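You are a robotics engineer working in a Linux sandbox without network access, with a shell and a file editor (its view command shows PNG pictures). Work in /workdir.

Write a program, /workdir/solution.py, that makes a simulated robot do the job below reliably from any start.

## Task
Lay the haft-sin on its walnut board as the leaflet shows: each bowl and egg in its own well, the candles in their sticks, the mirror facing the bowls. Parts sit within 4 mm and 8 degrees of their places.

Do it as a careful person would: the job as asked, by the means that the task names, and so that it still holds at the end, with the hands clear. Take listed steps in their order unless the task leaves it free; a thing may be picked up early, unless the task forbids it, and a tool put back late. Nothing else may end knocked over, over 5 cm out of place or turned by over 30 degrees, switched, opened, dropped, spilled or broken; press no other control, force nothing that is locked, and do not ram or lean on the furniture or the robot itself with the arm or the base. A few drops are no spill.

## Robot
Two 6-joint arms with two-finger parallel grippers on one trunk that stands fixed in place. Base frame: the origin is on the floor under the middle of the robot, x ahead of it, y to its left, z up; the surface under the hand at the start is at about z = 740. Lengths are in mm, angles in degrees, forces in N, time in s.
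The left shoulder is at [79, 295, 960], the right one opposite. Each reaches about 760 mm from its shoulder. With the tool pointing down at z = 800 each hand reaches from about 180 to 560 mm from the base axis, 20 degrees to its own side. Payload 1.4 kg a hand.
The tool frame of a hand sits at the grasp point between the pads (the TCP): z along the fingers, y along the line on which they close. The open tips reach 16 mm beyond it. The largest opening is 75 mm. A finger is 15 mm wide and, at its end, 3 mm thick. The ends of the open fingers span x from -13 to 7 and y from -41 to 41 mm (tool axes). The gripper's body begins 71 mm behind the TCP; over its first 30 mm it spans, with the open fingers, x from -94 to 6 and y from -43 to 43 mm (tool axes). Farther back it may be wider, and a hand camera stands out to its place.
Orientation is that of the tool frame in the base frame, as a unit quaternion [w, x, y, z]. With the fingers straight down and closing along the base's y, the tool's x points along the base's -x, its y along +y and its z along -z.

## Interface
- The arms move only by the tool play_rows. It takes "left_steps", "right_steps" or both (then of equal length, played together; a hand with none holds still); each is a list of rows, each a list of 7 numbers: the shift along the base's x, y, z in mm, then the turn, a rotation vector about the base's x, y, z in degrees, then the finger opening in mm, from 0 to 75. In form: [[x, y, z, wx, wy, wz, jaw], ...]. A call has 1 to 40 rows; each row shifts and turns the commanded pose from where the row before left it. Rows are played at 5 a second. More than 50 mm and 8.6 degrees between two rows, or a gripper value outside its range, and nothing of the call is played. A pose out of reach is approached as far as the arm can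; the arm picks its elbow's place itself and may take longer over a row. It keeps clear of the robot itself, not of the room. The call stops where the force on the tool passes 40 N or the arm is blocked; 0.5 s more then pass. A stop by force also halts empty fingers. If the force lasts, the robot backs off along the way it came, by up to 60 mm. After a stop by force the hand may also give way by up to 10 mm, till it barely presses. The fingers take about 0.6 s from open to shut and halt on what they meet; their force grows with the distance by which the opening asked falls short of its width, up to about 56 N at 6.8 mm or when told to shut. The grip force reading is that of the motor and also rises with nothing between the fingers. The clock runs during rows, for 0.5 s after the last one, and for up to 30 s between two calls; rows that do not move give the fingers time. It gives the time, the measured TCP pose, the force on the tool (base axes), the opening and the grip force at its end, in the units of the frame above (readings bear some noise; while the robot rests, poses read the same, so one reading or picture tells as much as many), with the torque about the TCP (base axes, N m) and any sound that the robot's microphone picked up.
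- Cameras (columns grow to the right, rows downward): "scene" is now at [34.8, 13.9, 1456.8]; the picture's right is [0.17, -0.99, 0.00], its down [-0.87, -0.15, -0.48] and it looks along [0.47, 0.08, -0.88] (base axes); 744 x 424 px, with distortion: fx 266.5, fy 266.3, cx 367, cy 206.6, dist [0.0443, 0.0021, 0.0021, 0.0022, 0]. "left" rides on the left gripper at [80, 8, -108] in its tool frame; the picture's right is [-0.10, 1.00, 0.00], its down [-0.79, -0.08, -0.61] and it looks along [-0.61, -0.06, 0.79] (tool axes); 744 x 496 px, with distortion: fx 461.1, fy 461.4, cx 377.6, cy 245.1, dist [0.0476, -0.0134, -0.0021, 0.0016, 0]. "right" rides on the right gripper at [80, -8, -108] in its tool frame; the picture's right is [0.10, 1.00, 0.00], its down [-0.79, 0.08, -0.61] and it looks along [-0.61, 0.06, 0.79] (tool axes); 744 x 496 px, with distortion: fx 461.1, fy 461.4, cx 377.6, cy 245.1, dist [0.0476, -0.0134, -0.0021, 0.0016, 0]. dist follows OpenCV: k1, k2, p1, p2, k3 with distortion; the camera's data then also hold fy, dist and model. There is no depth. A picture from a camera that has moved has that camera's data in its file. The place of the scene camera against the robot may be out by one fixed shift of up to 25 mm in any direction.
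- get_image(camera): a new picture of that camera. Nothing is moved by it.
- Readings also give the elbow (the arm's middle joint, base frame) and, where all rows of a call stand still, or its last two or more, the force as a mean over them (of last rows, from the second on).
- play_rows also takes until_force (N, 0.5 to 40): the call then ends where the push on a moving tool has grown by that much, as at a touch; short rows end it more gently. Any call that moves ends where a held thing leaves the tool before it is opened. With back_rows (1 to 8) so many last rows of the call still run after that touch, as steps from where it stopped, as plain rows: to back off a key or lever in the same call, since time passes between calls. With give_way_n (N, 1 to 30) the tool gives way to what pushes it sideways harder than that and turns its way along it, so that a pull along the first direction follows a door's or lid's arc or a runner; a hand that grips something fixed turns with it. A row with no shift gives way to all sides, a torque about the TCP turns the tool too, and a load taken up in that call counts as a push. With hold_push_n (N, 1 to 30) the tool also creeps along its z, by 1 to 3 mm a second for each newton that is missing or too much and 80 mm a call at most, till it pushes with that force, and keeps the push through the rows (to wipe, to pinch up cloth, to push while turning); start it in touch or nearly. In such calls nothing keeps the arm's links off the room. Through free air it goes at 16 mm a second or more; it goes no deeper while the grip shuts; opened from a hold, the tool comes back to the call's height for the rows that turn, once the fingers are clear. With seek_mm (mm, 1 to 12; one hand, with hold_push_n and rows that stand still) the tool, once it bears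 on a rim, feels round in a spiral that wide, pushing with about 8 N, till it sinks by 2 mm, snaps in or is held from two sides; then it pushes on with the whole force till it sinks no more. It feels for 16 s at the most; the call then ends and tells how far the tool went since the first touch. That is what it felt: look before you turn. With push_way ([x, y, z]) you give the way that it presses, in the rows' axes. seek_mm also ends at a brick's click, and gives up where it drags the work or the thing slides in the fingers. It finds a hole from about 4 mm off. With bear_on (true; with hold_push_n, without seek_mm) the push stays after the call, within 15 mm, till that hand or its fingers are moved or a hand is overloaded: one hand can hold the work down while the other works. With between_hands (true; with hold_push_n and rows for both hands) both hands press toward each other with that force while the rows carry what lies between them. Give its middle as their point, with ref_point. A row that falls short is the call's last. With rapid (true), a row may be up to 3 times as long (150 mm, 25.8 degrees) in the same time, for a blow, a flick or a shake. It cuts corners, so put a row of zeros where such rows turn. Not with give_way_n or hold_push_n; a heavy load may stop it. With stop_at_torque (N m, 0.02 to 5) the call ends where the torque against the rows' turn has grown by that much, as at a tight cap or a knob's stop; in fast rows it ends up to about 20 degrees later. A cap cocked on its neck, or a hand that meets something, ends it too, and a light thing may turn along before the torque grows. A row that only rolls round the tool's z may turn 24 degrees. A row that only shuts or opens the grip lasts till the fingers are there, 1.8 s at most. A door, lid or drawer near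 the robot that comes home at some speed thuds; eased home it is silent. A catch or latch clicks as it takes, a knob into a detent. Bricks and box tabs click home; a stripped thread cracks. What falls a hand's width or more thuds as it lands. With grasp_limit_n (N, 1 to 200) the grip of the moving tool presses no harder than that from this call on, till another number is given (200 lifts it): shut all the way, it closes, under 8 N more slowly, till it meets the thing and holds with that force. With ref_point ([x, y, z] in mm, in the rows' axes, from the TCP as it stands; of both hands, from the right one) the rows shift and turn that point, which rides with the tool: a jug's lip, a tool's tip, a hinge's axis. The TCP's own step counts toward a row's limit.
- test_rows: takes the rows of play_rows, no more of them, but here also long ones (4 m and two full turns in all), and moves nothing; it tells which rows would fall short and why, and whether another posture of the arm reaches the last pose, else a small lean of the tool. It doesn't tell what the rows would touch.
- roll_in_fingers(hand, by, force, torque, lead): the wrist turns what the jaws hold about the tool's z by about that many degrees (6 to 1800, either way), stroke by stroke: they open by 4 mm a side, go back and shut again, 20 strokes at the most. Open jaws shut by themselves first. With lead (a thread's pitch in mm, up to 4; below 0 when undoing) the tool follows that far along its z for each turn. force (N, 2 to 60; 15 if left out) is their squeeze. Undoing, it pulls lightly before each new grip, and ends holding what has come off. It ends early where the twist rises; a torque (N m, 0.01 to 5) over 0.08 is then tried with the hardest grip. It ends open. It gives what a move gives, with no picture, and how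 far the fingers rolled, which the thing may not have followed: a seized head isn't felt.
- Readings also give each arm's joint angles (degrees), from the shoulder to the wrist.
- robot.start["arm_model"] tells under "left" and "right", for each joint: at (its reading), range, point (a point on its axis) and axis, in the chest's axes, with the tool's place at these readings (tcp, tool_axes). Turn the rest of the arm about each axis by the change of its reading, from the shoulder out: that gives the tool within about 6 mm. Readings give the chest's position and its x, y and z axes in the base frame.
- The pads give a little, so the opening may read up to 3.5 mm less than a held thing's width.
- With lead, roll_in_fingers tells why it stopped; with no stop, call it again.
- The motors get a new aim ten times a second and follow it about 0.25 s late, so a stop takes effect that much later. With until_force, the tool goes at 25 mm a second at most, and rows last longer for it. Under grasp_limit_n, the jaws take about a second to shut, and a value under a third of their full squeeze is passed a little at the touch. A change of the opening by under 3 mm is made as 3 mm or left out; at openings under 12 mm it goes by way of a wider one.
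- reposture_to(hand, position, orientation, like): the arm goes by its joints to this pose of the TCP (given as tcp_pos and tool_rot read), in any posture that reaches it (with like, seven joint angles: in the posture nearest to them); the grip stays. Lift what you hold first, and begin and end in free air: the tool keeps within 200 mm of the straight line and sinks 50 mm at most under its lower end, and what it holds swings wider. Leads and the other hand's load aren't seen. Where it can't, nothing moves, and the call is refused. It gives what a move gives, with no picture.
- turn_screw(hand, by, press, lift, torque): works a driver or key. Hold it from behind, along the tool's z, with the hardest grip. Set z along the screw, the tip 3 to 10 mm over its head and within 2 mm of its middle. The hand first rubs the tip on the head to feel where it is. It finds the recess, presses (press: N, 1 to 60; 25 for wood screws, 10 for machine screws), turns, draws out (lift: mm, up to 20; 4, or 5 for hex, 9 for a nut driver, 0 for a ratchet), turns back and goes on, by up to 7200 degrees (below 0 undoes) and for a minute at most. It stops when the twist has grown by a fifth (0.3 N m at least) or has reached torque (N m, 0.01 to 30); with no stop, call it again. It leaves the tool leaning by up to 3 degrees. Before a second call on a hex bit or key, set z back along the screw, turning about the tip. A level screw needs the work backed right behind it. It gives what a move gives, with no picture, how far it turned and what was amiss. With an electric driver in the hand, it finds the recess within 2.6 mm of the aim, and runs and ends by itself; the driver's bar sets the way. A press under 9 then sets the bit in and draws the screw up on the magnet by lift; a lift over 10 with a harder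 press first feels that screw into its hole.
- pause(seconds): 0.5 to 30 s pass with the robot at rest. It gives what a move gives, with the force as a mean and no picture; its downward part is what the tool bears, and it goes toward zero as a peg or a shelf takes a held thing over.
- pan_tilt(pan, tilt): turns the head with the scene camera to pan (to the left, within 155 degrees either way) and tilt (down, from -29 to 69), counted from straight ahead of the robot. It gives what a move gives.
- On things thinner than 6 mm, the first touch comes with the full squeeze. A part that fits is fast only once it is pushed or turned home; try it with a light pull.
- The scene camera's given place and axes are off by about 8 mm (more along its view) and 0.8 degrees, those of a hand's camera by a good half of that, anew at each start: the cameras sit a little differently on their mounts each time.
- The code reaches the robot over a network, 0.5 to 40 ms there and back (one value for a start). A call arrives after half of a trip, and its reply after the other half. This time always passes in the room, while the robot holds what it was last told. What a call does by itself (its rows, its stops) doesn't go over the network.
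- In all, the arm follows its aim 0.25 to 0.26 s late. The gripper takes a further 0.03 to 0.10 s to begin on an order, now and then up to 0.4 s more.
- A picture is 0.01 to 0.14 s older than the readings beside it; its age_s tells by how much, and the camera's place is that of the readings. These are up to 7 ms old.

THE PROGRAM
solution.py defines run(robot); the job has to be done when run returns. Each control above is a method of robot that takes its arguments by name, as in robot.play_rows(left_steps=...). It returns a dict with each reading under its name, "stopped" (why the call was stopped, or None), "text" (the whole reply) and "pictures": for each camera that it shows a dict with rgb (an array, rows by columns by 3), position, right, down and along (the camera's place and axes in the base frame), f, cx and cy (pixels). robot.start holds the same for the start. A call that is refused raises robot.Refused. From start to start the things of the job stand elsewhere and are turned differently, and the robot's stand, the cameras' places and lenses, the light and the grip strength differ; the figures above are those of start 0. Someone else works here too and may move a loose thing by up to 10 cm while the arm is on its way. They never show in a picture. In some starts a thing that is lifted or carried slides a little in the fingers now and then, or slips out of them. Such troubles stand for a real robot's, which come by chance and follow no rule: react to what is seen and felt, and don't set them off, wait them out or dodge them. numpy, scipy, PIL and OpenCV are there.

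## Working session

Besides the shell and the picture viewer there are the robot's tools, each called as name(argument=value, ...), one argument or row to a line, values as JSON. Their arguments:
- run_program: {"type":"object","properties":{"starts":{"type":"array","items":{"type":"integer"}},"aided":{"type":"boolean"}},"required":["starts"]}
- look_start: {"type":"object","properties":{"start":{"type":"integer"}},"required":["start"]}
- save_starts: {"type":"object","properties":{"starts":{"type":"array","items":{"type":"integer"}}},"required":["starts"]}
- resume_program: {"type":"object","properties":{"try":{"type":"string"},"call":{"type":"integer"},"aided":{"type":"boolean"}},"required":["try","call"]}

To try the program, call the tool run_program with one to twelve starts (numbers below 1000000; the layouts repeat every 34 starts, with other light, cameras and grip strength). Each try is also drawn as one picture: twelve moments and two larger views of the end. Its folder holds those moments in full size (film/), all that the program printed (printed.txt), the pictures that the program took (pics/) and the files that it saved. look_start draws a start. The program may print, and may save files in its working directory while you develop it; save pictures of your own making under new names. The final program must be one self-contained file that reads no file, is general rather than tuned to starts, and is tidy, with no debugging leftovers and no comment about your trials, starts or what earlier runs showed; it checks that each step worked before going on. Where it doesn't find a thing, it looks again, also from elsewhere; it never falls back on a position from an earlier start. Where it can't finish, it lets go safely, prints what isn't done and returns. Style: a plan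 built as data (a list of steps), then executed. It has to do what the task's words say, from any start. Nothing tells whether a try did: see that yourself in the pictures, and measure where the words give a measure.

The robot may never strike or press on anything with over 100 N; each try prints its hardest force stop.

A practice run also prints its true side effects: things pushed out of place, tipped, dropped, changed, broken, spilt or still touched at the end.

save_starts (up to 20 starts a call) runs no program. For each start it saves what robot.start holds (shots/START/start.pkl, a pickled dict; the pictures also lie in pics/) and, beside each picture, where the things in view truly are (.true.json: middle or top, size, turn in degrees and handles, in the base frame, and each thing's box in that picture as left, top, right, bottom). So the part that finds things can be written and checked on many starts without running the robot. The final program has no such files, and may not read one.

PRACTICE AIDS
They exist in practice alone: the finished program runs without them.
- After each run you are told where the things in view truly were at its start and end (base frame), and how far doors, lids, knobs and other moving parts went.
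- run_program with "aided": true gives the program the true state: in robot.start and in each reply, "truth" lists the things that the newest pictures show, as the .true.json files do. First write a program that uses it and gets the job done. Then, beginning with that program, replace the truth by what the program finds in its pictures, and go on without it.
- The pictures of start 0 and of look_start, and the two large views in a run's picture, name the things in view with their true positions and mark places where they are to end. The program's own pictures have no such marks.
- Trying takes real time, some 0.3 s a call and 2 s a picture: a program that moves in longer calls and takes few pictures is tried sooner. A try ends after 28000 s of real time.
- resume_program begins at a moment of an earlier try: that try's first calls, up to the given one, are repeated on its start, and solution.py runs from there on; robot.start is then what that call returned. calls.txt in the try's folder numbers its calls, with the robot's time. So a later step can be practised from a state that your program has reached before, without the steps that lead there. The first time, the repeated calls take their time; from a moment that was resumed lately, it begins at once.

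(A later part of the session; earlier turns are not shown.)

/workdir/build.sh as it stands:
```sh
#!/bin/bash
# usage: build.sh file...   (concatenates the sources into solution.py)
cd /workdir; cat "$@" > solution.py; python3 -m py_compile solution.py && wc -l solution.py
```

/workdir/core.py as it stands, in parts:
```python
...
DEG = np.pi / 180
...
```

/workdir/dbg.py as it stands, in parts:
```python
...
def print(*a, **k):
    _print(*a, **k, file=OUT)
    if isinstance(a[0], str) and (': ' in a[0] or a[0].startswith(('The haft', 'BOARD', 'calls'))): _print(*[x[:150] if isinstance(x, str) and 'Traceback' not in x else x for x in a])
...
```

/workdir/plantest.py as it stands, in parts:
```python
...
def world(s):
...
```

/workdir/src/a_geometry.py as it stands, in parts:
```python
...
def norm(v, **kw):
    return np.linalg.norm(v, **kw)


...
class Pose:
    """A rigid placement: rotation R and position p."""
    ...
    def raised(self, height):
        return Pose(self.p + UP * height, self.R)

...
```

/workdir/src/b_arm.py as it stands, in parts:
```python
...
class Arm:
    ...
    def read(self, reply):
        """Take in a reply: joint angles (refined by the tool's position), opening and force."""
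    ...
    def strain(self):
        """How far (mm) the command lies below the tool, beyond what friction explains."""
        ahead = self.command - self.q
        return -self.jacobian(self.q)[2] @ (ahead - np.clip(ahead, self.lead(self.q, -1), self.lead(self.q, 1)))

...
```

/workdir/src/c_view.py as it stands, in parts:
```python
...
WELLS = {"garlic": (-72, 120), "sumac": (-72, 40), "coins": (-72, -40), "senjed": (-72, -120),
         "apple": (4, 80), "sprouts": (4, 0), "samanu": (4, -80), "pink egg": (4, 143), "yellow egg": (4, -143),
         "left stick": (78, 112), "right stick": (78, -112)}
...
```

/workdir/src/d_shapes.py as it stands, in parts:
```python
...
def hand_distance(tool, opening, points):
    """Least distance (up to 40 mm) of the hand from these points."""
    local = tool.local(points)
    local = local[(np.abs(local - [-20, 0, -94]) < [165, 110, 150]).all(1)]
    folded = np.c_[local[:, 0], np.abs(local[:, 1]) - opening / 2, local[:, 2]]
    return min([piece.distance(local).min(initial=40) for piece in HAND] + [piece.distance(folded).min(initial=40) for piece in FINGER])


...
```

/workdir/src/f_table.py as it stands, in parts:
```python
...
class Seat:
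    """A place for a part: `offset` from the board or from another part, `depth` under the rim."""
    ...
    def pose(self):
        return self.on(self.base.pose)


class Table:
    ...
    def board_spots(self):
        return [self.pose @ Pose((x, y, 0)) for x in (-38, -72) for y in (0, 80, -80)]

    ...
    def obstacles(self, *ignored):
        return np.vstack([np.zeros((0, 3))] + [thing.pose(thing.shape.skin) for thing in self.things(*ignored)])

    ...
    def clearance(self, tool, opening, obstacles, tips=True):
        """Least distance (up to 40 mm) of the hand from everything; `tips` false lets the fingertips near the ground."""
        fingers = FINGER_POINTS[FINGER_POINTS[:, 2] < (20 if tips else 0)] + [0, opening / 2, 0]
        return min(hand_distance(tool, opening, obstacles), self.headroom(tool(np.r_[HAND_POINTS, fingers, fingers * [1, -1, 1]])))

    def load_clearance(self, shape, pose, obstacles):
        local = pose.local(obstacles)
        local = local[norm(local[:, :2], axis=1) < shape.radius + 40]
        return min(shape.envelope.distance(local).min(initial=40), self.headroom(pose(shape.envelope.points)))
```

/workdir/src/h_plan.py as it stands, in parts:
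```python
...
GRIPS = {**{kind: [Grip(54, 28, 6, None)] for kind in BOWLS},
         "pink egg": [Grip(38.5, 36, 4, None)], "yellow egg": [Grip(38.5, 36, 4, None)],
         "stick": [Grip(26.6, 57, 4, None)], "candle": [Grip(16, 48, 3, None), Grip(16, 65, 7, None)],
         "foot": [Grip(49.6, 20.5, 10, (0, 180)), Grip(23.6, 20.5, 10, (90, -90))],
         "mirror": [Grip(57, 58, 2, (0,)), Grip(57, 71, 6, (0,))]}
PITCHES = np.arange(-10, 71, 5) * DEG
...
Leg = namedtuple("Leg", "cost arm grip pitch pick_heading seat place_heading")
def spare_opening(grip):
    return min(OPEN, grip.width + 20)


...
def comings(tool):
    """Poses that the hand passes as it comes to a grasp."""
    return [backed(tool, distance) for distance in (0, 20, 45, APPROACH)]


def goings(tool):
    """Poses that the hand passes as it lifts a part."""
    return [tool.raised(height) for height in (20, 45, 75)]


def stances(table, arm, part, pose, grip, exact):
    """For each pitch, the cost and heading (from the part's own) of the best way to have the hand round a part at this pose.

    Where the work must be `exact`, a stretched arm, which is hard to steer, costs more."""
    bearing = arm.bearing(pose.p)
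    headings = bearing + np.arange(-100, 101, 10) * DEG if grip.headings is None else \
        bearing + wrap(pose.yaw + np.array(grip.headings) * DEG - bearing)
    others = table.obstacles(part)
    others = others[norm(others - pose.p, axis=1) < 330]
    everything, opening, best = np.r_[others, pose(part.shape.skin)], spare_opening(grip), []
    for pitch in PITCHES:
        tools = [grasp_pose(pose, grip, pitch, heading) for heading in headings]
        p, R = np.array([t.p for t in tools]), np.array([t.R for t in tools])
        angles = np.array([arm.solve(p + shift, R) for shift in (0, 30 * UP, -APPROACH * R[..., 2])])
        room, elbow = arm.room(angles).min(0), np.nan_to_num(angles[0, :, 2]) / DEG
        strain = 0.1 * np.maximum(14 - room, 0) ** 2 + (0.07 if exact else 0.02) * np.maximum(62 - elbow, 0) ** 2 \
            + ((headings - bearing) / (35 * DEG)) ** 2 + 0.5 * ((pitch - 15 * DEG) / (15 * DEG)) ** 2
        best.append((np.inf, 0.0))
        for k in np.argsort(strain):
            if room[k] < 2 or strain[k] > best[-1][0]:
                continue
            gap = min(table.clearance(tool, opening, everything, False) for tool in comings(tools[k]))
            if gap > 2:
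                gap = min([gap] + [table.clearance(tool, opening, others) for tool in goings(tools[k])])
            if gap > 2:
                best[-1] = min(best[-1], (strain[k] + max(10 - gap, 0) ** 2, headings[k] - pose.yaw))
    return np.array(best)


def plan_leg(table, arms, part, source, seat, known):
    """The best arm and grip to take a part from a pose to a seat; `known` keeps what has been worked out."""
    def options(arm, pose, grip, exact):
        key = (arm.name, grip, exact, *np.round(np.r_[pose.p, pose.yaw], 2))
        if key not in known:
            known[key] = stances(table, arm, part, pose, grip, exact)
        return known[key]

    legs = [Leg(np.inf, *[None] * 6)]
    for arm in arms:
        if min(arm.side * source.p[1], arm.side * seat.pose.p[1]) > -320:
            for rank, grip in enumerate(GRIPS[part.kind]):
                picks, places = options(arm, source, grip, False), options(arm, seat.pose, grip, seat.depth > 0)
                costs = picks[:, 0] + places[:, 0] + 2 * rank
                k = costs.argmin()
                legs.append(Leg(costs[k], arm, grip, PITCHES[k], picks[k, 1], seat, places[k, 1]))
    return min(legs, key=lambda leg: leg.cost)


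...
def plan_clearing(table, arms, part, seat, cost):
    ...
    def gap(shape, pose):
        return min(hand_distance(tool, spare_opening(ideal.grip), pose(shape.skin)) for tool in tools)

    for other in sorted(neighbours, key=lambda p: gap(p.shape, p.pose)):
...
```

```bash
cd /workdir && export OMP_NUM_THREADS=1 && python3 - <<'E'
p='src/f_table.py';s=open(p).read()
s=s.replace("for x in (-38, -72) for y in (0, 80, -80)","for x in (-72, -38) for y in (0, 80, -80)");open(p,'w').write(s)
p='src/h_plan.py';s=open(p).read()
s=s.replace('''    legs = [Leg(np.inf, *[None] * 6)]
    for arm in arms:
        if min(''','''    legs = [Leg(np.inf, *[None] * 6)]
    is_free = table.load_clearance(part.shape, seat.pose.raised(22), table.obstacles(part)) > 4
    for arm in arms:
        if is_free and min(''')
s=s.replace('''        return min(hand_distance(tool, spare_opening(ideal.grip), pose(shape.skin)) for tool in tools)
''','''        return min([hand_distance(tool, spare_opening(ideal.grip), pose(shape.skin)) for tool in tools]
                   + [norm((pose.p - seat.pose.p)[:2]) - shape.radius - part.shape.radius])
''')
open(p,'w').write(s)
E
cat > t.py <<'E'
from plantest import *
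for s in (6,16,5,30,19):
    tb,A=world(s)
    S=[p for p in tb.parts if p.kind=='stick']
    for p,n in zip(S,('left stick','right stick')): p.seat=Seat(n,tb,Pose((*WELLS[n],-8)),8);p.pose=p.seat.pose
    f=[p for p in tb.parts if p.kind=='foot'][0];print('==',s,tb.pose.p,f.pose.p,round(f.pose.yaw/DEG))
    for a in A:
      for g in GRIPS['foot']:
        for nm,pose,ex in(('src',f.pose,0),('stop',tb.board_spots()[2],0),('seat',tb.pose@Pose((82,0,-8)),1)):
            c=stances(tb,a,f,pose,g,ex)[:,0]
            if np.isfinite(c).any(): print(a.name,g.width,nm,*[f"{p/DEG:.0f}:{x:.0f}" for p,x in zip(PITCHES,c) if np.isfinite(x)])
E
python3 t.py
```

```text
== 6 [456. -10. 762.] [ 489. -338.  744.] -77
left 49.6 stop 10:10 15:9 20:9 25:10 30:11
left 49.6 seat 25:28 30:10 35:9 40:10 45:10
left 23.6 stop 10:21 15:19 20:19 25:19 30:19 35:20 40:20 45:21 50:22
right 49.6 src -10:69 50:71
right 49.6 stop -10:10 -5:9 0:9 5:8 10:6 15:8 20:8 25:8 30:9
right 49.6 seat 20:49 25:13 30:9 35:9 40:10 45:10
right 23.6 src 25:18 30:18 35:19 40:32
right 23.6 stop -10:18 -5:17 0:15 5:15 10:16 15:18 20:20 25:20 30:21 35:21 40:22 45:59
right 23.6 seat 30:47
== 16 [403.  48. 762.] [ 436. -264.  744.] 89
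left 49.6 stop -10:16 -5:10 0:10 5:10 10:8 15:9 20:33
left 49.6 seat 5:28 10:7 15:8 20:8 25:8 30:9 35:9 40:9 45:10
left 23.6 stop -5:15 0:14 5:19 10:19 15:19 20:19 25:19 30:19 35:20 40:20 45:21 50:22
left 23.6 seat -10:46 -5:39 5:30 10:22 15:21 20:21 25:21 30:26
right 49.6 src 5:61 10:58 15:56 20:56 25:56 30:56 35:55 40:56 45:69
right 49.6 stop -10:10 -5:10 0:9 5:9 10:7 15:9 20:32
right 49.6 seat 20:31 25:11 30:9 35:9 40:10 45:11
right 23.6 src 20:61 25:18 30:18 35:19 40:19 45:20 50:28
right 23.6 stop -10:17 -5:16 0:14 5:15 10:15 15:17 20:19 25:20 30:20 35:20 40:21 45:21
right 23.6 seat 20:71 25:31 30:26
== 5 [472.  84. 762.] [ 488. -209.  744.] -125
left 49.6 stop -5:20 0:9 5:9 10:7 15:9 20:9 25:9 30:9 35:10 40:10 45:44
left 49.6 seat 15:38 20:10 25:8 30:8 35:9 40:9 45:10
left 23.6 src 45:40 50:42
left 23.6 stop -5:21 0:15 5:20 10:20 15:20 20:20 25:20 30:20 35:20 40:21 45:22 50:22
left 23.6 seat -10:53 25:43 30:35
right 49.6 src 45:44 50:43
right 49.6 stop -5:27 0:9 5:9 10:7 15:9 20:9 25:9 30:9 35:10 40:10 45:44
right 49.6 seat 40:65 45:21
right 23.6 src 30:20 35:20 40:21 45:30 50:43
right 23.6 stop -5:25 0:15 5:15 10:16 15:18 20:20 25:20 30:20 35:21 40:21
== 30 [370.  90. 762.] [ 371. -226.  744.] 3
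left 49.6 stop -10:11 -5:10 0:10 5:10
left 49.6 seat 0:8 5:8 10:6 15:8 20:8 25:8 30:8 35:9 40:9 45:10
left 23.6 src 35:24 40:20 45:35
left 23.6 stop -10:17 -5:15 0:14 5:19 10:19 15:19 20:19 25:19 30:19 35:20 40:20 45:21 50:22
left 23.6 seat -10:21 -5:17 0:16 5:21 10:21 15:21 20:21 25:21 30:26
right 49.6 src 5:47 10:6 15:7 20:7 25:8
right 49.6 stop -10:11 -5:10 0:10 5:10
right 49.6 seat 20:59 25:18 30:10 35:10 40:10 45:11
right 23.6 src -10:20 -5:20 0:18 5:18 10:19 15:21 20:23 25:23 30:23 35:24 40:25 45:31
right 23.6 stop -10:17 -5:16 0:14 5:14 10:15 15:17 20:19 25:19 30:19 35:20 40:20 45:25
right 23.6 seat 20:70 25:29 30:25
== 19 [504.  45. 762.] [ 526. -276.  744.] 5
left 49.6 stop 10:9 15:9 20:9 25:9 30:9 35:10 40:10 45:11 50:12 55:14
left 49.6 seat 30:15 35:9 40:9 45:10
left 23.6 stop 10:21 15:19 20:19 25:20 30:20 35:20 40:21 45:21 50:22
right 49.6 src 5:59 10:5 15:7 20:7 25:8 30:8 35:8 40:9 45:9 50:61
right 49.6 stop 0:9 5:8 10:6 15:8 20:8 25:8 30:9 35:9 40:10 45:10 50:11 55:12
right 49.6 seat 40:48 45:16
right 23.6 src -10:21 -5:20 0:19 5:20 10:21 15:23 20:24 25:24 30:24 35:25 40:26 45:47
right 23.6 stop -5:21 0:15 5:15 10:16 15:18 20:20 25:20 30:21 35:21 40:22 45:22
```

```bash
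cd /workdir && export OMP_NUM_THREADS=1 && python3 - <<'E'
p='src/h_plan.py';s=open(p).read()
s=s.replace("everything, opening, best = np.r_[others, pose(part.shape.skin)], spare_opening(grip), []","own, opening, best = pose(part.shape.skin), spare_opening(grip), []")
a=s.index("            gap = min(table.clearance(tool, opening, everything");b=s.index("    return np.array(best)")
s=s[:a]+'''            slack = min(table.clearance(tool, opening, own, False) for tool in comings(tools[k]))
            gap = slack > 2 and min(hand_distance(tool, opening, others) for tool in comings(tools[k]) + goings(tools[k]))
            if gap > 2:
                cost = strain[k] + max(10 - gap, 0) ** 2 + 0.6 * max(8 - slack, 0) ** 2
                best[-1] = min(best[-1], (cost, headings[k] - pose.yaw))
'''+s[b:]
open(p,'w').write(s)
E
python3 plantest.py 0 > /tmp/a.txt & python3 plantest.py 1 > /tmp/b.txt; wait; sort -n /tmp/a.txt /tmp/b.txt; ./build.sh src/*.py dbg.py
```

```text
0 pin:r25@-72,80 foo:r40 mir:r45 15s
1 foo:r40 mir:r45 pin:l45[Pe54] 12s
2 foo:r20@-38,-80 foo:l30 can:l60'[Pe54] pin:r15@0,-246 yel:r15@-17,-389 mir:r65'[Se53]  14s
3 foo:r15@-38,-80 foo:l25 yel:r15@-13,-248 mir:r55'[Se54] 15s
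4 foo:r20@-38,-80 foo:l30 can:l60'[Pe54] pin:r15@2,-236 yel:r15@-8,-392 mir:r60 14s
5 foo:r35'@-72,80 foo:l25 mir:r50'[Se55] pin:l50[Pe54]  13s
6 foo:r30'@-38,80 foo:l35 mir:r30 pin:r30[Se50] 13s
7 foo:r30 mir:r35 pin:r10@-72,-80[P7gnd] pin:l35 14s
8 foo:r15 mir:r15 app:l30[S7gnd] 13s
9 foo:r30'@-72,80 foo:l35 mir:r50' pin:r15@-72,-0 pin:l35 13s
10 foo:r25 mir:r25 12s
11 foo:r25 mir:r30 pin:r15@-72,-80 pin:l35 14s
12 foo:r35 mir:r40 pin:r15@-72,0 pin:l35 14s
13 yel:r15@2,-391 foo:r35 mir:r35 sam:l10@-72,80 sam:r45 pin:r15@-72,0 pin:l35 17s
14 foo:r30 mir:r35 pin:r35[Se54] 11s
15 foo:r40[Se55] mir:r45 13s
16 foo:r25'[Se49] mir:r30 13s
17 foo:r30 mir:r30 pin:r15@-72,0 pin:l35 15s
18 foo:r20@-38,-80 foo:l15 can:l40[Pe55] yel:r15@25,-232 pin:r15@35,-388 mir:r65'[Se51] pin:r15@-72,-80 pin:l15 18s
19 foo:r45[Se52] mir:r50' pin:r15@-72,0 pin:l35 11s
20 foo:r35 mir:r35 pin:r35[Se54] 10s
21 foo:r40 mir:r45 12s
22 foo:r35 mir:r35 pin:r15@-72,-80 pin:l35 14s
23 foo:r40 mir:r45 11s
24 sti:l45[Pe54] foo:r30'@-72,0 foo:l30 can:l60'[Pe45] yel:r15@19,-248 pin:r15@1,-403 mir:r65' pin:r15@-72,-80 pin:l15 16s
25 foo:r30  mir:r35 pin:r15@-72,0 pin:l30 13s
26 foo:r20@-38,-80 foo:l30 yel:r15@33,-235 pin:r15@51,-390 mir:r65' pin:r15@-72,-80 pin:l15  14s
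27 foo:r25 mir:r30 pin:r0@-72,-80 pin:l10 16s
28 foo:r25 mir:r15 13s
29 foo:r15 mir:r20 12s
30 foo:r25[Se51] mir:r35 pin:l50[Pe54] 15s
31 foo:r30 mir:r35 pin:r35[S7appl] 12s
32 foo:r20 mir:r25 13s
33 foo:r20 mir:r25 13s
1783 solution.py
```

run_program(
  starts=[102,104,107,108,110,115,120,126],
  aided=true,
)

```text
start 102: the program ran to its end; ended at 1226 s after 777 calls; force stops 0; side effects: none; picture: runs/018_start102/film.png
truly, at the start (base frame, mm): walnut haft-sin board middle [420.0, 90.0, 751.0], turned -90.0 degrees; garlic bowl middle [328.0, 362.0, 772.0], turned -81.0 degrees; sumac bowl middle [391.0, 494.0, 764.0], turned -81.0 degrees; coin bowl middle [490.0, 387.0, 766.0], turned -81.0 degrees; oleaster bowl middle [315.0, 447.0, 768.0], turned -81.0 degrees; apple bowl middle [415.0, 340.0, 779.0], turned -81.0 degrees; sprout bowl middle [473.0, 492.0, 774.0], turned -104.0 degrees; pudding bowl middle [403.0, 417.0, 762.0], turned -81.0 degrees; pink painted egg ornament middle [322.0, -264.0, 776.0], turned -92.0 degrees; brass candlestick middle [405.0, -139.0, 778.0], turned -92.0 degrees; red candle middle [485.0, -140.0, 786.0], turned -92.0 degrees; yellow painted egg ornament middle [326.0, -164.0, 776.0], turned -92.0 degrees; brass candlestick middle [399.0, -295.0, 778.0], turned -92.0 degrees; red candle middle [479.0, -300.0, 786.0], turned -92.0 degrees; brass mirror foot middle [422.0, -213.0, 756.0], turned -56.0 degrees; arched mirror middle [495.0, -221.0, 801.0], turned -92.0 degrees
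truly, at the end (base frame, mm): walnut haft-sin board middle [421.0, 90.0, 751.0], turned -90.0 degrees; garlic bowl middle [348.0, 210.0, 782.0], turned -118.0 degrees; sumac bowl middle [350.0, 129.0, 774.0], turned -142.0 degrees; coin bowl middle [350.0, 49.0, 776.0], turned -143.0 degrees; oleaster bowl middle [348.0, -29.0, 778.0], turned -159.0 degrees; apple bowl middle [425.0, 170.0, 789.0], turned -48.0 degrees; sprout bowl middle [425.0, 90.0, 784.0], turned -127.0 degrees; pudding bowl middle [425.0, 9.0, 772.0], turned -117.0 degrees; pink painted egg ornament middle [429.0, 228.0, 787.0], turned -85.0 degrees; brass candlestick middle [500.0, 202.0, 788.0], turned -56.0 degrees; red candle middle [500.0, 202.0, 848.0], turned -59.0 degrees; yellow painted egg ornament middle [424.0, -53.0, 786.0], turned -56.0 degrees; brass candlestick middle [499.0, -22.0, 788.0], turned -60.0 degrees; red candle middle [499.0, -22.0, 848.0], turned -60.0 degrees; brass mirror foot middle [503.0, 91.0, 766.0], turned -90.0 degrees; arched mirror middle [504.0, 91.0, 819.0], turned -91.0 degrees
pink egg: the pink egg isn't in its place; trying again
pink egg: the pink egg isn't where it was; trying again
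pink egg: the pink egg isn't where it was; trying again
pink egg: the pink egg isn't where it was; trying again
pink egg: the pink egg isn't where it was; trying again
pink egg: the pink egg isn't where it was; trying again
pink egg: the pink egg isn't where it was; trying again
pink egg: the pink egg isn't where it was; trying again
pink egg: the grip missed the pink egg; trying again
pink egg: too many tries have failed
garlic: the garlic isn't where it was; trying again
pink egg: the pink egg isn't where it was; trying again
pink egg: the pink egg isn't where it was; trying again
pink egg: the pink egg isn't where it was; trying again
pink egg: the pink egg isn't where it was; trying again
pink egg: the pink egg isn't where it was; trying again
pink egg: the pink egg isn't where it was; trying again
pink egg: the pink egg isn't where it was; trying again
pink egg: the pink egg isn't where it was; trying again
pink egg: the pink egg isn't where it was; trying again
pink egg: too many tries have failed
Not done: pink egg
calls 777 pics 197 time 1226.2 cpu 123

start 104: the program ran to its end; ended at 1540 s after 1029 calls; force stops 0; side effects: none; picture: runs/018_start104/film.png
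truly, at the start (base frame, mm): walnut haft-sin board middle [516.0, 101.0, 751.0], turned -90.0 degrees; garlic bowl middle [421.0, 368.0, 772.0], turned -92.0 degrees; sumac bowl middle [508.0, 485.0, 764.0], turned -92.0 degrees; coin bowl middle [593.0, 364.0, 766.0], turned 80.0 degrees; oleaster bowl middle [424.0, 454.0, 768.0], turned -92.0 degrees; apple bowl middle [501.0, 330.0, 779.0], turned -92.0 degrees; sprout bowl middle [588.0, 447.0, 774.0], turned -92.0 degrees; pudding bowl middle [505.0, 408.0, 762.0], turned -92.0 degrees; pink painted egg ornament middle [436.0, -272.0, 776.0], turned -91.0 degrees; brass candlestick middle [516.0, -145.0, 778.0], turned -91.0 degrees; red candle middle [596.0, -145.0, 786.0], turned -91.0 degrees; yellow painted egg ornament middle [438.0, -172.0, 776.0], turned -91.0 degrees; brass candlestick middle [499.0, -288.0, 778.0], turned 168.0 degrees; red candle middle [593.0, -305.0, 786.0], turned -91.0 degrees; brass mirror foot middle [515.0, -223.0, 756.0], turned -91.0 degrees; arched mirror middle [608.0, -225.0, 801.0], turned -91.0 degrees
truly, at the end (base frame, mm): walnut haft-sin board middle [516.0, 101.0, 751.0], turned -90.0 degrees; garlic bowl middle [443.0, 221.0, 782.0], turned -114.0 degrees; sumac bowl middle [443.0, 141.0, 774.0], turned -147.0 degrees; coin bowl middle [603.0, 486.0, 766.0], turned -64.0 degrees; oleaster bowl middle [445.0, -19.0, 778.0], turned -155.0 degrees; apple bowl middle [455.0, 318.0, 770.0], turned -62.0 degrees; sprout bowl middle [520.0, 101.0, 784.0], turned -102.0 degrees; pudding bowl middle [522.0, 20.0, 772.0], turned 173.0 degrees; pink painted egg ornament middle [519.0, 244.0, 786.0], turned -37.0 degrees; brass candlestick middle [595.0, 213.0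, 788.0], turned -56.0 degrees; red candle middle [595.0, 213.0, 851.0], turned -62.0 degrees; yellow painted egg ornament middle [484.0, -89.0, 758.0], turned -85.0 degrees; brass candlestick middle [596.0, -10.0, 788.0], turned -165.0 degrees; red candle middle [595.0, -11.0, 849.0], turned -72.0 degrees; brass mirror foot middle [599.0, 102.0, 766.0], turned -89.0 degrees; arched mirror middle [599.0, 103.0, 819.0], turned -88.0 degrees
apple: the left arm was stopped: stopped in row 5 (left hand): the held thing left the tool; the commanded pose is now the measured one; trying again
apple: no apple has been found
yellow egg: the right arm was stopped: stopped in row 10 (right hand): the held thing left the tool; the commanded pose is now the measured one; tryin
yellow egg: no yellow egg has been found
coins: the left arm was stopped: stopped in row 13 (left hand): the held thing left the tool; the commanded pose is now the measured one; trying again
coins: no coins has been found
apple: no apple has been found
yellow egg: no yellow egg has been found
coins: no coins has been found
Not done: apple, yellow egg, coins
calls 1029 pics 286 time 1540.1 cpu 95

start 107: the program ran to its end; ended at 1243 s after 906 calls; force stops 0; side effects: none; picture: runs/018_start107/film.png
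truly, at the start (base frame, mm): walnut haft-sin board middle [472.0, 84.0, 751.0], turned -89.0 degrees; garlic bowl middle [397.0, 381.0, 772.0], turned -95.0 degrees; sumac bowl middle [489.0, 495.0, 764.0], turned -95.0 degrees; coin bowl middle [552.0, 347.0, 766.0], turned 16.0 degrees; oleaster bowl middle [404.0, 466.0, 768.0], turned -95.0 degrees; apple bowl middle [476.0, 339.0, 779.0], turned -95.0 degrees; sprout bowl middle [590.0, 485.0, 774.0], turned 71.0 degrees; pudding bowl middle [482.0, 417.0, 762.0], turned -95.0 degrees; pink painted egg ornament middle [387.0, -275.0, 776.0], turned -90.0 degrees; brass candlestick middle [465.0, -147.0, 778.0], turned -90.0 degrees; red candle middle [545.0, -145.0, 786.0], turned -90.0 degrees; yellow painted egg ornament middle [387.0, -175.0, 776.0], turned -90.0 degrees; brass candlestick middle [465.0, -303.0, 778.0], turned -90.0 degrees; red candle middle [545.0, -305.0, 786.0], turned -90.0 degrees; brass mirror foot middle [488.0, -209.0, 756.0], turned 145.0 degrees; arched mirror middle [558.0, -225.0, 801.0], turned -90.0 degrees
truly, at the end (base frame, mm): walnut haft-sin board middle [472.0, 84.0, 751.0], turned -89.0 degrees; garlic bowl middle [398.0, 203.0, 782.0], turned -124.0 degrees; sumac bowl middle [399.0, 123.0, 774.0], turned -146.0 degrees; coin bowl middle [400.0, 43.0, 776.0], turned -36.0 degrees; oleaster bowl middle [403.0, -36.0, 778.0], turned -163.0 degrees; apple bowl middle [475.0, 164.0, 789.0], turned -127.0 degrees; sprout bowl middle [476.0, 84.0, 784.0], turned 55.0 degrees; pudding bowl middle [478.0, 5.0, 772.0], turned -119.0 degrees; pink painted egg ornament middle [475.0, 227.0, 786.0], turned -64.0 degrees; brass candlestick middle [549.0, 198.0, 788.0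], turned -56.0 degrees; red candle middle [550.0, 198.0, 849.0], turned -60.0 degrees; yellow painted egg ornament middle [480.0, -58.0, 786.0], turned -91.0 degrees; brass candlestick middle [554.0, -26.0, 788.0], turned -60.0 degrees; red candle middle [554.0, -26.0, 848.0], turned -72.0 degrees; brass mirror foot middle [555.0, 87.0, 766.0], turned -88.0 degrees; arched mirror middle [556.0, 87.0, 819.0], turned -88.0 degrees
right stick: the stick isn't where it was; trying again
foot: the grip missed the foot; trying again
The haft-sin is laid.
calls 906 pics 182 time 1243.4 cpu 80

start 108: the program ran to its end; ended at 914 s after 652 calls; force stops 0; side effects: none; picture: runs/018_start108/film.png
truly, at the start (base frame, mm): walnut haft-sin board middle [456.0, -10.0, 751.0], turned -91.0 degrees; garlic bowl middle [373.0, 264.0, 772.0], turned -92.0 degrees; sumac bowl middle [459.0, 382.0, 764.0], turned -92.0 degrees; coin bowl middle [537.0, 258.0, 766.0], turned -92.0 degrees; oleaster bowl middle [376.0, 350.0, 768.0], turned -92.0 degrees; apple bowl middle [454.0, 226.0, 779.0], turned -92.0 degrees; sprout bowl middle [550.0, 377.0, 774.0], turned 31.0 degrees; pudding bowl middle [457.0, 304.0, 762.0], turned -92.0 degrees; pink painted egg ornament middle [387.0, -375.0, 776.0], turned -90.0 degrees; brass candlestick middle [465.0, -247.0, 778.0], turned -90.0 degrees; red candle middle [545.0, -245.0, 786.0], turned -90.0 degrees; yellow painted egg ornament middle [387.0, -275.0, 776.0], turned -90.0 degrees; brass candlestick middle [456.0, -397.0, 778.0], turned 87.0 degrees; red candle middle [545.0, -405.0, 786.0], turned -90.0 degrees; brass mirror foot middle [489.0, -338.0, 756.0], turned -167.0 degrees; arched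 mirror middle [558.0, -325.0, 801.0], turned -90.0 degrees
truly, at the end (base frame, mm): walnut haft-sin board middle [457.0, -10.0, 751.0], turned -91.0 degrees; garlic bowl middle [387.0, 111.0, 782.0], turned -115.0 degrees; sumac bowl middle [385.0, 32.0, 774.0], turned -143.0 degrees; coin bowl middle [384.0, -48.0, 776.0], turned -134.0 degrees; oleaster bowl middle [382.0, -128.0, 778.0], turned -154.0 degrees; apple bowl middle [462.0, 69.0, 789.0], turned -41.0 degrees; sprout bowl middle [462.0, -11.0, 784.0], turned 24.0 degrees; pudding bowl middle [461.0, -90.0, 772.0], turned 173.0 degrees; pink painted egg ornament middle [464.0, 133.0, 786.0], turned -18.0 degrees; brass candlestick middle [534.0, -123.0, 788.0], turned -77.0 degrees; red candle middle [537.0, 101.0, 852.0], turned -36.0 degrees; yellow painted egg ornament middle [458.0, -153.0, 786.0], turned -45.0 degrees; brass candlestick middle [538.0, 101.0, 788.0], turned 142.0 degrees; red candle middle [534.0, -123.0, 849.0], turned -66.0 degrees; brass mirror foot middle [538.0, -11.0, 766.0], turned -91.0 degrees; arched mirror middle [539.0, -10.0, 819.0], turned -91.0 degrees
The haft-sin is laid.
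calls 652 pics 141 time 914.2 cpu 64

start 110: the program ran to its end; ended at 1421 s after 826 calls; force stops 1, the hardest at 40 N; side effects: none; picture: runs/018_start110/film.png
truly, at the start (base frame, mm): walnut haft-sin board middle [359.0, -14.0, 751.0], turned -91.0 degrees; garlic bowl middle [286.0, 275.0, 772.0], turned -93.0 degrees; sumac bowl middle [375.0, 391.0, 764.0], turned -93.0 degrees; coin bowl middle [466.0, 264.0, 766.0], turned -97.0 degrees; oleaster bowl middle [291.0, 361.0, 768.0], turned -93.0 degrees; apple bowl middle [366.0, 236.0, 779.0], turned -93.0 degrees; sprout bowl middle [455.0, 351.0, 774.0], turned -93.0 degrees; pudding bowl middle [371.0, 313.0, 762.0], turned -93.0 degrees; pink painted egg ornament middle [288.0, -380.0, 776.0], turned -88.0 degrees; brass candlestick middle [362.0, -249.0, 778.0], turned -88.0 degrees; red candle middle [442.0, -244.0, 786.0], turned -88.0 degrees; yellow painted egg ornament middle [285.0, -280.0, 776.0], turned -88.0 degrees; brass candlestick middle [347.0, -396.0, 778.0], turned 100.0 degrees; red candle middle [447.0, -404.0, 786.0], turned -88.0 degrees; brass mirror foot middle [364.0, -327.0, 756.0], turned -88.0 degrees; arched mirror middle [457.0, -324.0, 801.0], turned -88.0 degrees
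truly, at the end (base frame, mm): walnut haft-sin board middle [360.0, -14.0, 751.0], turned -91.0 degrees; garlic bowl middle [286.0, 275.0, 772.0], turned -93.0 degrees; sumac bowl middle [375.0, 391.0, 764.0], turned -93.0 degrees; coin bowl middle [466.0, 264.0, 766.0], turned -97.0 degrees; oleaster bowl middle [291.0, 361.0, 768.0], turned -93.0 degrees; apple bowl middle [366.0, 236.0, 779.0], turned -93.0 degrees; sprout bowl middle [455.0, 351.0, 774.0], turned -93.0 degrees; pudding bowl middle [371.0, 313.0, 762.0], turned -93.0 degrees; pink painted egg ornament middle [296.0, -369.0, 776.0], turned -104.0 degrees; brass candlestick middle [434.0, -128.0, 788.0], turned -61.0 degrees; red candle middle [486.0, -263.0, 786.0], turned -95.0 degrees; yellow painted egg ornament middle [324.0, -269.0, 776.0], turned -99.0 degrees; brass candlestick middle [418.0, 71.0, 775.0], turned 136.0 degrees; red candle middle [460.0, -427.0, 787.0], turned -111.0 degrees; brass mirror foot middle [442.0, -16.0, 766.0], turned -89.0 degrees; arched mirror middle [368.0, -384.0, 748.0], turned -97.0 degrees
ick: the hand doesn't get to the stick; trying again
right stick: there is no free way; trying again
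right stick: the stick can't be made out in the fingers; trying again
foot: the grip missed the foot; trying again
foot: the hand doesn't get to the foot; trying again
left candle: the left stick isn't in place
right candle: the hand doesn't get to the candle; trying again
right candle: the hand doesn't get to the candle; trying again
right candle: there is no free way
mirror: there is no free way; trying again
mirror: the hand doesn't get to the mirror; trying again
mirror: a pose is out of reach; trying again
Putting back the mirror: a pose is out of reach
mirror: there is no free way
apple: there is no free way; trying again
apple: there is no free way
sprouts: there is no free way; trying again
sprouts: there is no free way
samanu: there is no free way; trying again
samanu: there is no free way
pink egg: there is no free way; trying again
pink egg: there is no free way
yellow egg: there is no free way; trying again
yellow egg: there is no free way
garlic: there is no free way; trying again
garlic: there is no free way
sumac: there is no free way; trying again
sumac: there is no free way
coins: there is no free way; trying again
coins: there is no free way
senjed: there is no free way; trying again
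senjed: there is no free way
Looking over the board: there is no free way
left stick: no stick has been found
left candle: the left stick isn't in place
right candle: there is no free way; trying again
right candle: there is no free way
mirror: no mirror has been found
apple: there is no free way; trying again
apple: there is no free way
sprouts: there is no free way; trying again
sprouts: there is no free way
samanu: there is no free way; trying again
samanu: there is no free way
pink egg: there is no free way; trying again
pink egg: there is no free way
yellow egg: there is no free way; trying again
yellow egg: there is no free way
garlic: there is no free way; trying again
garlic: there is no free way
sumac: there is no free way; trying again
sumac: there is no free way
coins: there is no free way; trying again
coins: there is no free way
senjed: there is no free way; trying again
senjed: there is no free way
Looking over the board: there is no free way
Standing down: there is no free way
Not done: left stick, left candle, right candle, mirror, apple, sprouts, samanu, pink egg, yellow egg, garlic, sumac, coins, senjed
calls 826 pics 216 time 1421.0 cpu 106

start 115: the program ran to its end; ended at 1092 s after 818 calls; force stops 0; side effects: none; picture: runs/018_start115/film.png
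truly, at the start (base frame, mm): walnut haft-sin board middle [511.0, -60.0, 751.0], turned -90.0 degrees; garlic bowl middle [406.0, 224.0, 772.0], turned -94.0 degrees; sumac bowl middle [497.0, 338.0, 764.0], turned -94.0 degrees; coin bowl middle [570.0, 211.0, 766.0], turned -94.0 degrees; oleaster bowl middle [412.0, 309.0, 768.0], turned -94.0 degrees; apple bowl middle [485.0, 183.0, 779.0], turned -94.0 degrees; sprout bowl middle [601.0, 343.0, 774.0], turned -52.0 degrees; pudding bowl middle [491.0, 260.0, 762.0], turned -94.0 degrees; pink painted egg ornament middle [434.0, -425.0, 776.0], turned -89.0 degrees; brass candlestick middle [509.0, -295.0, 778.0], turned -89.0 degrees; red candle middle [589.0, -291.0, 786.0], turned -89.0 degrees; yellow painted egg ornament middle [431.0, -325.0, 776.0], turned -89.0 degrees; brass candlestick middle [513.0, -451.0, 778.0], turned -89.0 degrees; red candle middle [593.0, -451.0, 786.0], turned -89.0 degrees; brass mirror foot middle [507.0, -357.0, 756.0], turned 11.0 degrees; arched mirror middle [604.0, -371.0, 801.0], turned -89.0 degrees
truly, at the end (base frame, mm): walnut haft-sin board middle [512.0, -60.0, 751.0], turned -90.0 degrees; garlic bowl middle [439.0, 61.0, 782.0], turned -112.0 degrees; sumac bowl middle [440.0, -21.0, 774.0], turned -138.0 degrees; coin bowl middle [440.0, -99.0, 776.0], turned -129.0 degrees; oleaster bowl middle [441.0, -181.0, 778.0], turned -145.0 degrees; apple bowl middle [515.0, 20.0, 789.0], turned -50.0 degrees; sprout bowl middle [517.0, -60.0, 784.0], turned -34.0 degrees; pudding bowl middle [517.0, -140.0, 772.0], turned -105.0 degrees; pink painted egg ornament middle [516.0, 84.0, 786.0], turned -10.0 degrees; brass candlestick middle [591.0, -171.0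, 788.0], turned -74.0 degrees; red candle middle [590.0, 53.0, 849.0], turned -55.0 degrees; yellow painted egg ornament middle [517.0, -202.0, 786.0], turned -131.0 degrees; brass candlestick middle [590.0, 53.0, 788.0], turned -38.0 degrees; red candle middle [591.0, -171.0, 849.0], turned -68.0 degrees; brass mirror foot middle [594.0, -58.0, 766.0], turned 90.0 degrees; arched mirror middle [595.0, -58.0, 819.0], turned -90.0 degrees
The haft-sin is laid.
calls 818 pics 162 time 1092.2 cpu 70

start 120: the program ran to its end; ended at 1640 s after 1270 calls; force stops 0; side effects: none; picture: runs/018_start120/film.png
truly, at the start (base frame, mm): walnut haft-sin board middle [461.0, 144.0, 751.0], turned -93.0 degrees; garlic bowl middle [383.0, 409.0, 772.0], turned -90.0 degrees; sumac bowl middle [464.0, 530.0, 764.0], turned -90.0 degrees; oleaster bowl middle [382.0, 495.0, 768.0], turned -90.0 degrees; apple bowl middle [465.0, 374.0, 779.0], turned -90.0 degrees; sprout bowl middle [546.0, 496.0, 774.0], turned -90.0 degrees; pudding bowl middle [465.0, 452.0, 762.0], turned -90.0 degrees; pink painted egg ornament middle [398.0, -218.0, 776.0], turned -89.0 degrees; brass candlestick middle [474.0, -89.0, 778.0], turned -89.0 degrees; red candle middle [553.0, -85.0, 786.0], turned -89.0 degrees; yellow painted egg ornament middle [396.0, -118.0, 776.0], turned -89.0 degrees; brass candlestick middle [476.0, -245.0, 778.0], turned -89.0 degrees; red candle middle [556.0, -245.0, 786.0], turned -89.0 degrees; brass mirror foot middle [475.0, -167.0, 756.0], turned -89.0 degrees; arched mirror middle [568.0, -165.0, 801.0], turned -89.0 degrees; white candle tray middle [480.0, -166.0, 750.0], turned -89.0 degrees
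truly, at the end (base frame, mm): walnut haft-sin board middle [462.0, 144.0, 751.0], turned -92.0 degrees; garlic bowl middle [396.0, 267.0, 782.0], turned -114.0 degrees; sumac bowl middle [391.0, 187.0, 774.0], turned -159.0 degrees; coin bowl middle [388.0, 108.0, 776.0], turned -143.0 degrees; oleaster bowl middle [384.0, 27.0, 778.0], turned -161.0 degrees; apple bowl middle [469.0, 223.0, 789.0], turned -110.0 degrees; sprout bowl middle [466.0, 144.0, 784.0], turned -113.0 degrees; pudding bowl middle [464.0, 64.0, 772.0], turned -121.0 degrees; pink painted egg ornament middle [473.0, 286.0, 786.0], turned 26.0 degrees; brass candlestick middle [546.0, 252.0, 788.0], turned -52.0 degrees; red candle middle [545.0, 252.0, 849.0], turned -57.0 degrees; yellow painted egg ornament middle [459.0, 0.0, 786.0], turned -60.0 degrees; brass candlestick middle [536.0, 29.0, 788.0], turned -66.0 degrees; red candle middle [536.0, 29.0, 849.0], turned -61.0 degrees; brass mirror foot middle [544.0, 141.0, 766.0], turned -92.0 degrees; arched mirror middle [544.0, 142.0, 819.0], turned -93.0 degrees
right stick: the stick doesn't go into its place; trying again
right stick: the stick doesn't go into its place; trying again
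right stick: the stick doesn't go into its place; trying again
The haft-sin is laid.
calls 1270 pics 258 time 1639.8 cpu 117

start 126: the program ran to its end; ended at 992 s after 695 calls; force stops 0; side effects: none; picture: runs/018_start126/film.png
truly, at the start (base frame, mm): walnut haft-sin board middle [509.0, 102.0, 751.0], turned -90.0 degrees; garlic bowl middle [450.0, 362.0, 772.0], turned -88.0 degrees; sumac bowl middle [529.0, 486.0, 764.0], turned -88.0 degrees; coin bowl middle [614.0, 367.0, 766.0], turned -88.0 degrees; oleaster bowl middle [448.0, 448.0, 768.0], turned -88.0 degrees; apple bowl middle [534.0, 330.0, 779.0], turned -88.0 degrees; sprout bowl middle [612.0, 453.0, 774.0], turned -88.0 degrees; pudding bowl middle [531.0, 408.0, 762.0], turned -88.0 degrees; pink painted egg ornament middle [436.0, -264.0, 776.0], turned -97.0 degrees; brass candlestick middle [528.0, -146.0, 778.0], turned -97.0 degrees; red candle middle [607.0, -153.0, 786.0], turned -97.0 degrees; yellow painted egg ornament middle [447.0, -165.0, 776.0], turned -97.0 degrees; brass candlestick middle [510.0, -301.0, 778.0], turned -97.0 degrees; red candle middle [589.0, -312.0, 786.0], turned -97.0 degrees; brass mirror foot middle [532.0, -229.0, 756.0], turned -16.0 degrees; arched mirror middle [611.0, -234.0, 801.0], turned -97.0 degrees
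truly, at the end (base frame, mm): walnut haft-sin board middle [509.0, 102.0, 751.0], turned -90.0 degrees; garlic bowl middle [436.0, 222.0, 782.0], turned -109.0 degrees; sumac bowl middle [436.0, 142.0, 774.0], turned -143.0 degrees; coin bowl middle [438.0, 61.0, 776.0], turned -138.0 degrees; oleaster bowl middle [438.0, -19.0, 778.0], turned -149.0 degrees; apple bowl middle [512.0, 182.0, 789.0], turned -136.0 degrees; sprout bowl middle [512.0, 102.0, 784.0], turned -97.0 degrees; pudding bowl middle [515.0, 22.0, 772.0], turned 167.0 degrees; pink painted egg ornament middle [513.0, 246.0, 786.0], turned -127.0 degrees; brass candlestick middle [587.0, 214.0, 788.0], turned -61.0 degrees; red candle middle [585.0, 214.0, 849.0], turned -66.0 degrees; yellow painted egg ornament middle [514.0, -41.0, 786.0], turned -55.0 degrees; brass candlestick middle [588.0, -9.0, 788.0], turned -69.0 degrees; red candle middle [588.0, -10.0, 851.0], turned -75.0 degrees; brass mirror foot middle [592.0, 104.0, 766.0], turned 90.0 degrees; arched mirror middle [593.0, 104.0, 819.0], turned -90.0 degrees
The haft-sin is laid.
calls 695 pics 149 time 992.1 cpu 65
```

```bash
cd /workdir && grep -n -B7 -A14 "STOPPED" runs/018_start104/log.txt | cut -c1-170 | head -90
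```

```text
413-seated? mirror [-0.3  1.1 -0.4] [-0.   0.6  0.3] 0.92
414-== apple apple left 30 apple 2
415-#85 c434 pick apple [-0.7 -0.2  0.1] [0.  0.1 0.1] 96.0
416-refit apple [0.8 0.6 0.3] [-0.  0. -0.] 0.8
417-grasp apple [ 0.1 -1.2 -0.2] [ 0.  -0.3  0.3] 1.34 52.8
418-#86 c439 pick apple [-0.1 -0.2 -0.1] [ 0.1  0.2 -0. ] 71.0
419-gripped apple [ 0.2 -1.7 -1.7] [ 0.8  1.1 -0.4] 0.66
420:STOPPED 441 stopped in row 5 (left hand): the held thing left the tool; the commanded pose is now the measured one
421-apple: the left arm was stopped: stopped in row 5 (left hand): the held thing left the tool; the commanded pose is now the measured one; trying again
422-#87 c446 look_at  [-0.1  0.1  0.4] [-0.   0.1  0.1] 354.0
423-#88 c448 look_at  [-0.5 -0.   0.3] [-0. -0. -0.] 276.0
424-candidate bowl [-87.9 214.  -18.5] [ 0. -0.  0.] 0.51 0.2 0.02
425-candidate bowl [-130.   249.8  -18.1] [0. 0. 0.] 0.31 0.27 0.0
426-candidate bowl [-115.4  317.1  -17.8] [-0. -0. -0.] 0.3 0.25 0.03
427-candidate bowl [ 49.3 287.9 -17.8] [-0.  0. -0.] 0.29 0.09 0.03
428-candidate bowl [-61.  318.9 -17.9] [ 0. -0.  0.] 0.28 0.23 0.03
429-candidate bowl [ 28.1 345.8 -19.6] [0. 0. 0.] 0.27 0.3 0.03
430-#89 c450 look_at  [-0.6 -0.6  0.2] [0.  0.1 0.1] 498.0
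431-candidate bowl [-87.9 213.9 -18.3] [ 0. -0.  0.] 0.54 0.24 0.02
432-candidate bowl [ 54.4 312.7 -17.7] [-0. -0. -0.] 0.33 0.22 0.03
433-candidate bowl [-130.   249.8  -18.1] [0. 0. 0.] 0.31 0.27 0.0
434-candidate bowl [-115.4  317.1  -17.8] [-0. -0. -0.] 0.3 0.25 0.03
--
677-seated? pink egg [ 0.6  0.2 -1.4] [-0.6 -0.8  0. ] 0.78
678-== yellow egg yellow egg right 35 yellow egg 3
679-#167 c721 pick yellow egg [-0.3  0.7  0.1] [0.  0.2 0.1] 124.0
680-refit yellow egg [ 1.4  0.3 -0.1] [-0. -0.  0.] 0.67
681-grasp yellow egg [1.8 0.1 0.8] [ 0.3 -0.6 -0.2] 1.43 36.7
682-#168 c727 pick yellow egg [ 0.2  0.9 -0.2] [-0.1  0.1 -0.1] 69.0
683-gripped yellow egg [-0.  -0.4  0.8] [-0.   0.1  0. ] 0.64
684:STOPPED 729 stopped in row 10 (right hand): the held thing left the tool; the commanded pose is now the measured one
685-yellow egg: the right arm was stopped: stopped in row 10 (right hand): the held thing left the tool; the commanded pose is now the measured one; trying again
686-#169 c732 look_at  [-0.1 -0.1  0.1] [ 0. -0. -0.] 423.0
687-seated? yellow egg [-4.  -2.8 -3.2] [ 1.  -1.5  0. ] 0.32
688-#170 c734 look_at  [-0.2 -0.3  0.4] [ 0.2 -0.2  0. ] 232.0
689-seated? yellow egg [-5.8  0.  -5. ] [-0.1 -2.   0. ] 0.18
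690-candidate yellow egg [ -60.7 -187.4  -18.4] [-0. -0.  0.] 0.44 0.45 1.0
691-#171 c736 look_at  [-0.4  0.6 -0.6] [ 0.  0. -0.] 289.0
692-seated? yellow egg [-2.  -3.9 -5.3] [ 1.6 -0.8 -0. ] 0.48
693-candidate yellow egg [ -46.5 -193.6  -19.7] [-0. -0.  0.] 0.35 0.32 1.0
694-candidate yellow egg [ -59.1 -207.7  -19.3] [-0.  0.  0.] 0.35 0.25 1.0
695-#172 c738 look_at  [-0.1  0.  -0. ] [ 0.  -0.  -0.1] 430.0
696-seated? yellow egg [-3.3 -1.7 -2.7] [ 0.5 -1.5  0. ] 0.37
697-candidate yellow egg [ -59.2 -207.7  -18.8] [-0.  0.  0.] 0.44 0.25 1.0
698-#173 c740 look_at  [-0.  -0.2  0.6] [ 0.2 -0.1 -0. ] 365.0
--
797-seated? sumac [ 0.4 -0.6 -0.6] [-0.  -0.3 -0. ] 0.97
798-== coins coins left 25 coins 1
799-#225 c880 pick coins [0.1 0.5 0.3] [ 0.  -0.1  0.2] 32.0
800-refit coins [ 0.  -0.6  0.3] [-0.  0.  0.] 0.89
801-grasp coins [2.1 0.3 1.6] [-0.1 -0.5 -0.2] 0.94 53.0
802-#226 c885 pick coins
803-gripped coins [ 0.9 -1.3 -0.9] [ 0.   0.4 -0. ] 0.77
804:STOPPED 887 stopped in row 13 (left hand): the held thing left the tool; the commanded pose is now the measured one
805-coins: the left arm was stopped: stopped in row 13 (left hand): the held thing left the tool; the commanded pose is now the measured one; trying again
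806-#227 c890 look_at  [-0.1 -0.  -0.5] [ 0.  0. -0.] 265.0
807-#228 c892 look_at  [-0.4 -0.1  0.2] [ 0.  -0.1  0.1] 115.0
808-candidate bowl [-48.8 226.5 -18.6] [-0. -0.  0.] 0.46 0.21 0.13
809-candidate bowl [ 45.8 282.9 -18.3] [-0. -0.  0.] 0.44 0.37 0.02
810-candidate bowl [-19.8 -42.8   1.2] [-0. -0.  0.] 0.31 0.28 0.24
811-candidate bowl [-40.6  37.2   1.7] [ 0.  0. -0.] 0.26 0.26 0.31
812-#229 c894 look_at  [-0.4  0.   0.5] [ 0. -0.  0.] 315.0
813-candidate bowl [-48.8 226.5 -18.6] [-0. -0.  0.] 0.46 0.21 0.13
814-candidate bowl [ 45.8 282.9 -18.3] [-0. -0.  0.] 0.44 0.37 0.02
815-candidate bowl [-27.2  46.1   0.8] [-0. -0.  0.] 0.29 0.25 0.26
816-candidate bowl [-104.9   87.    -0.9] [ 0.  0. -0.] 0.26 0.25 0.59
817-candidate bowl [-18.6 -46.4   0.8] [-0.  0.  0.] 0.26 0.28 0.16
818-#230 c896 look_at  [-0.1 -0.1 -0.3] [-0.1 -0.  -0. ] 292.0
```

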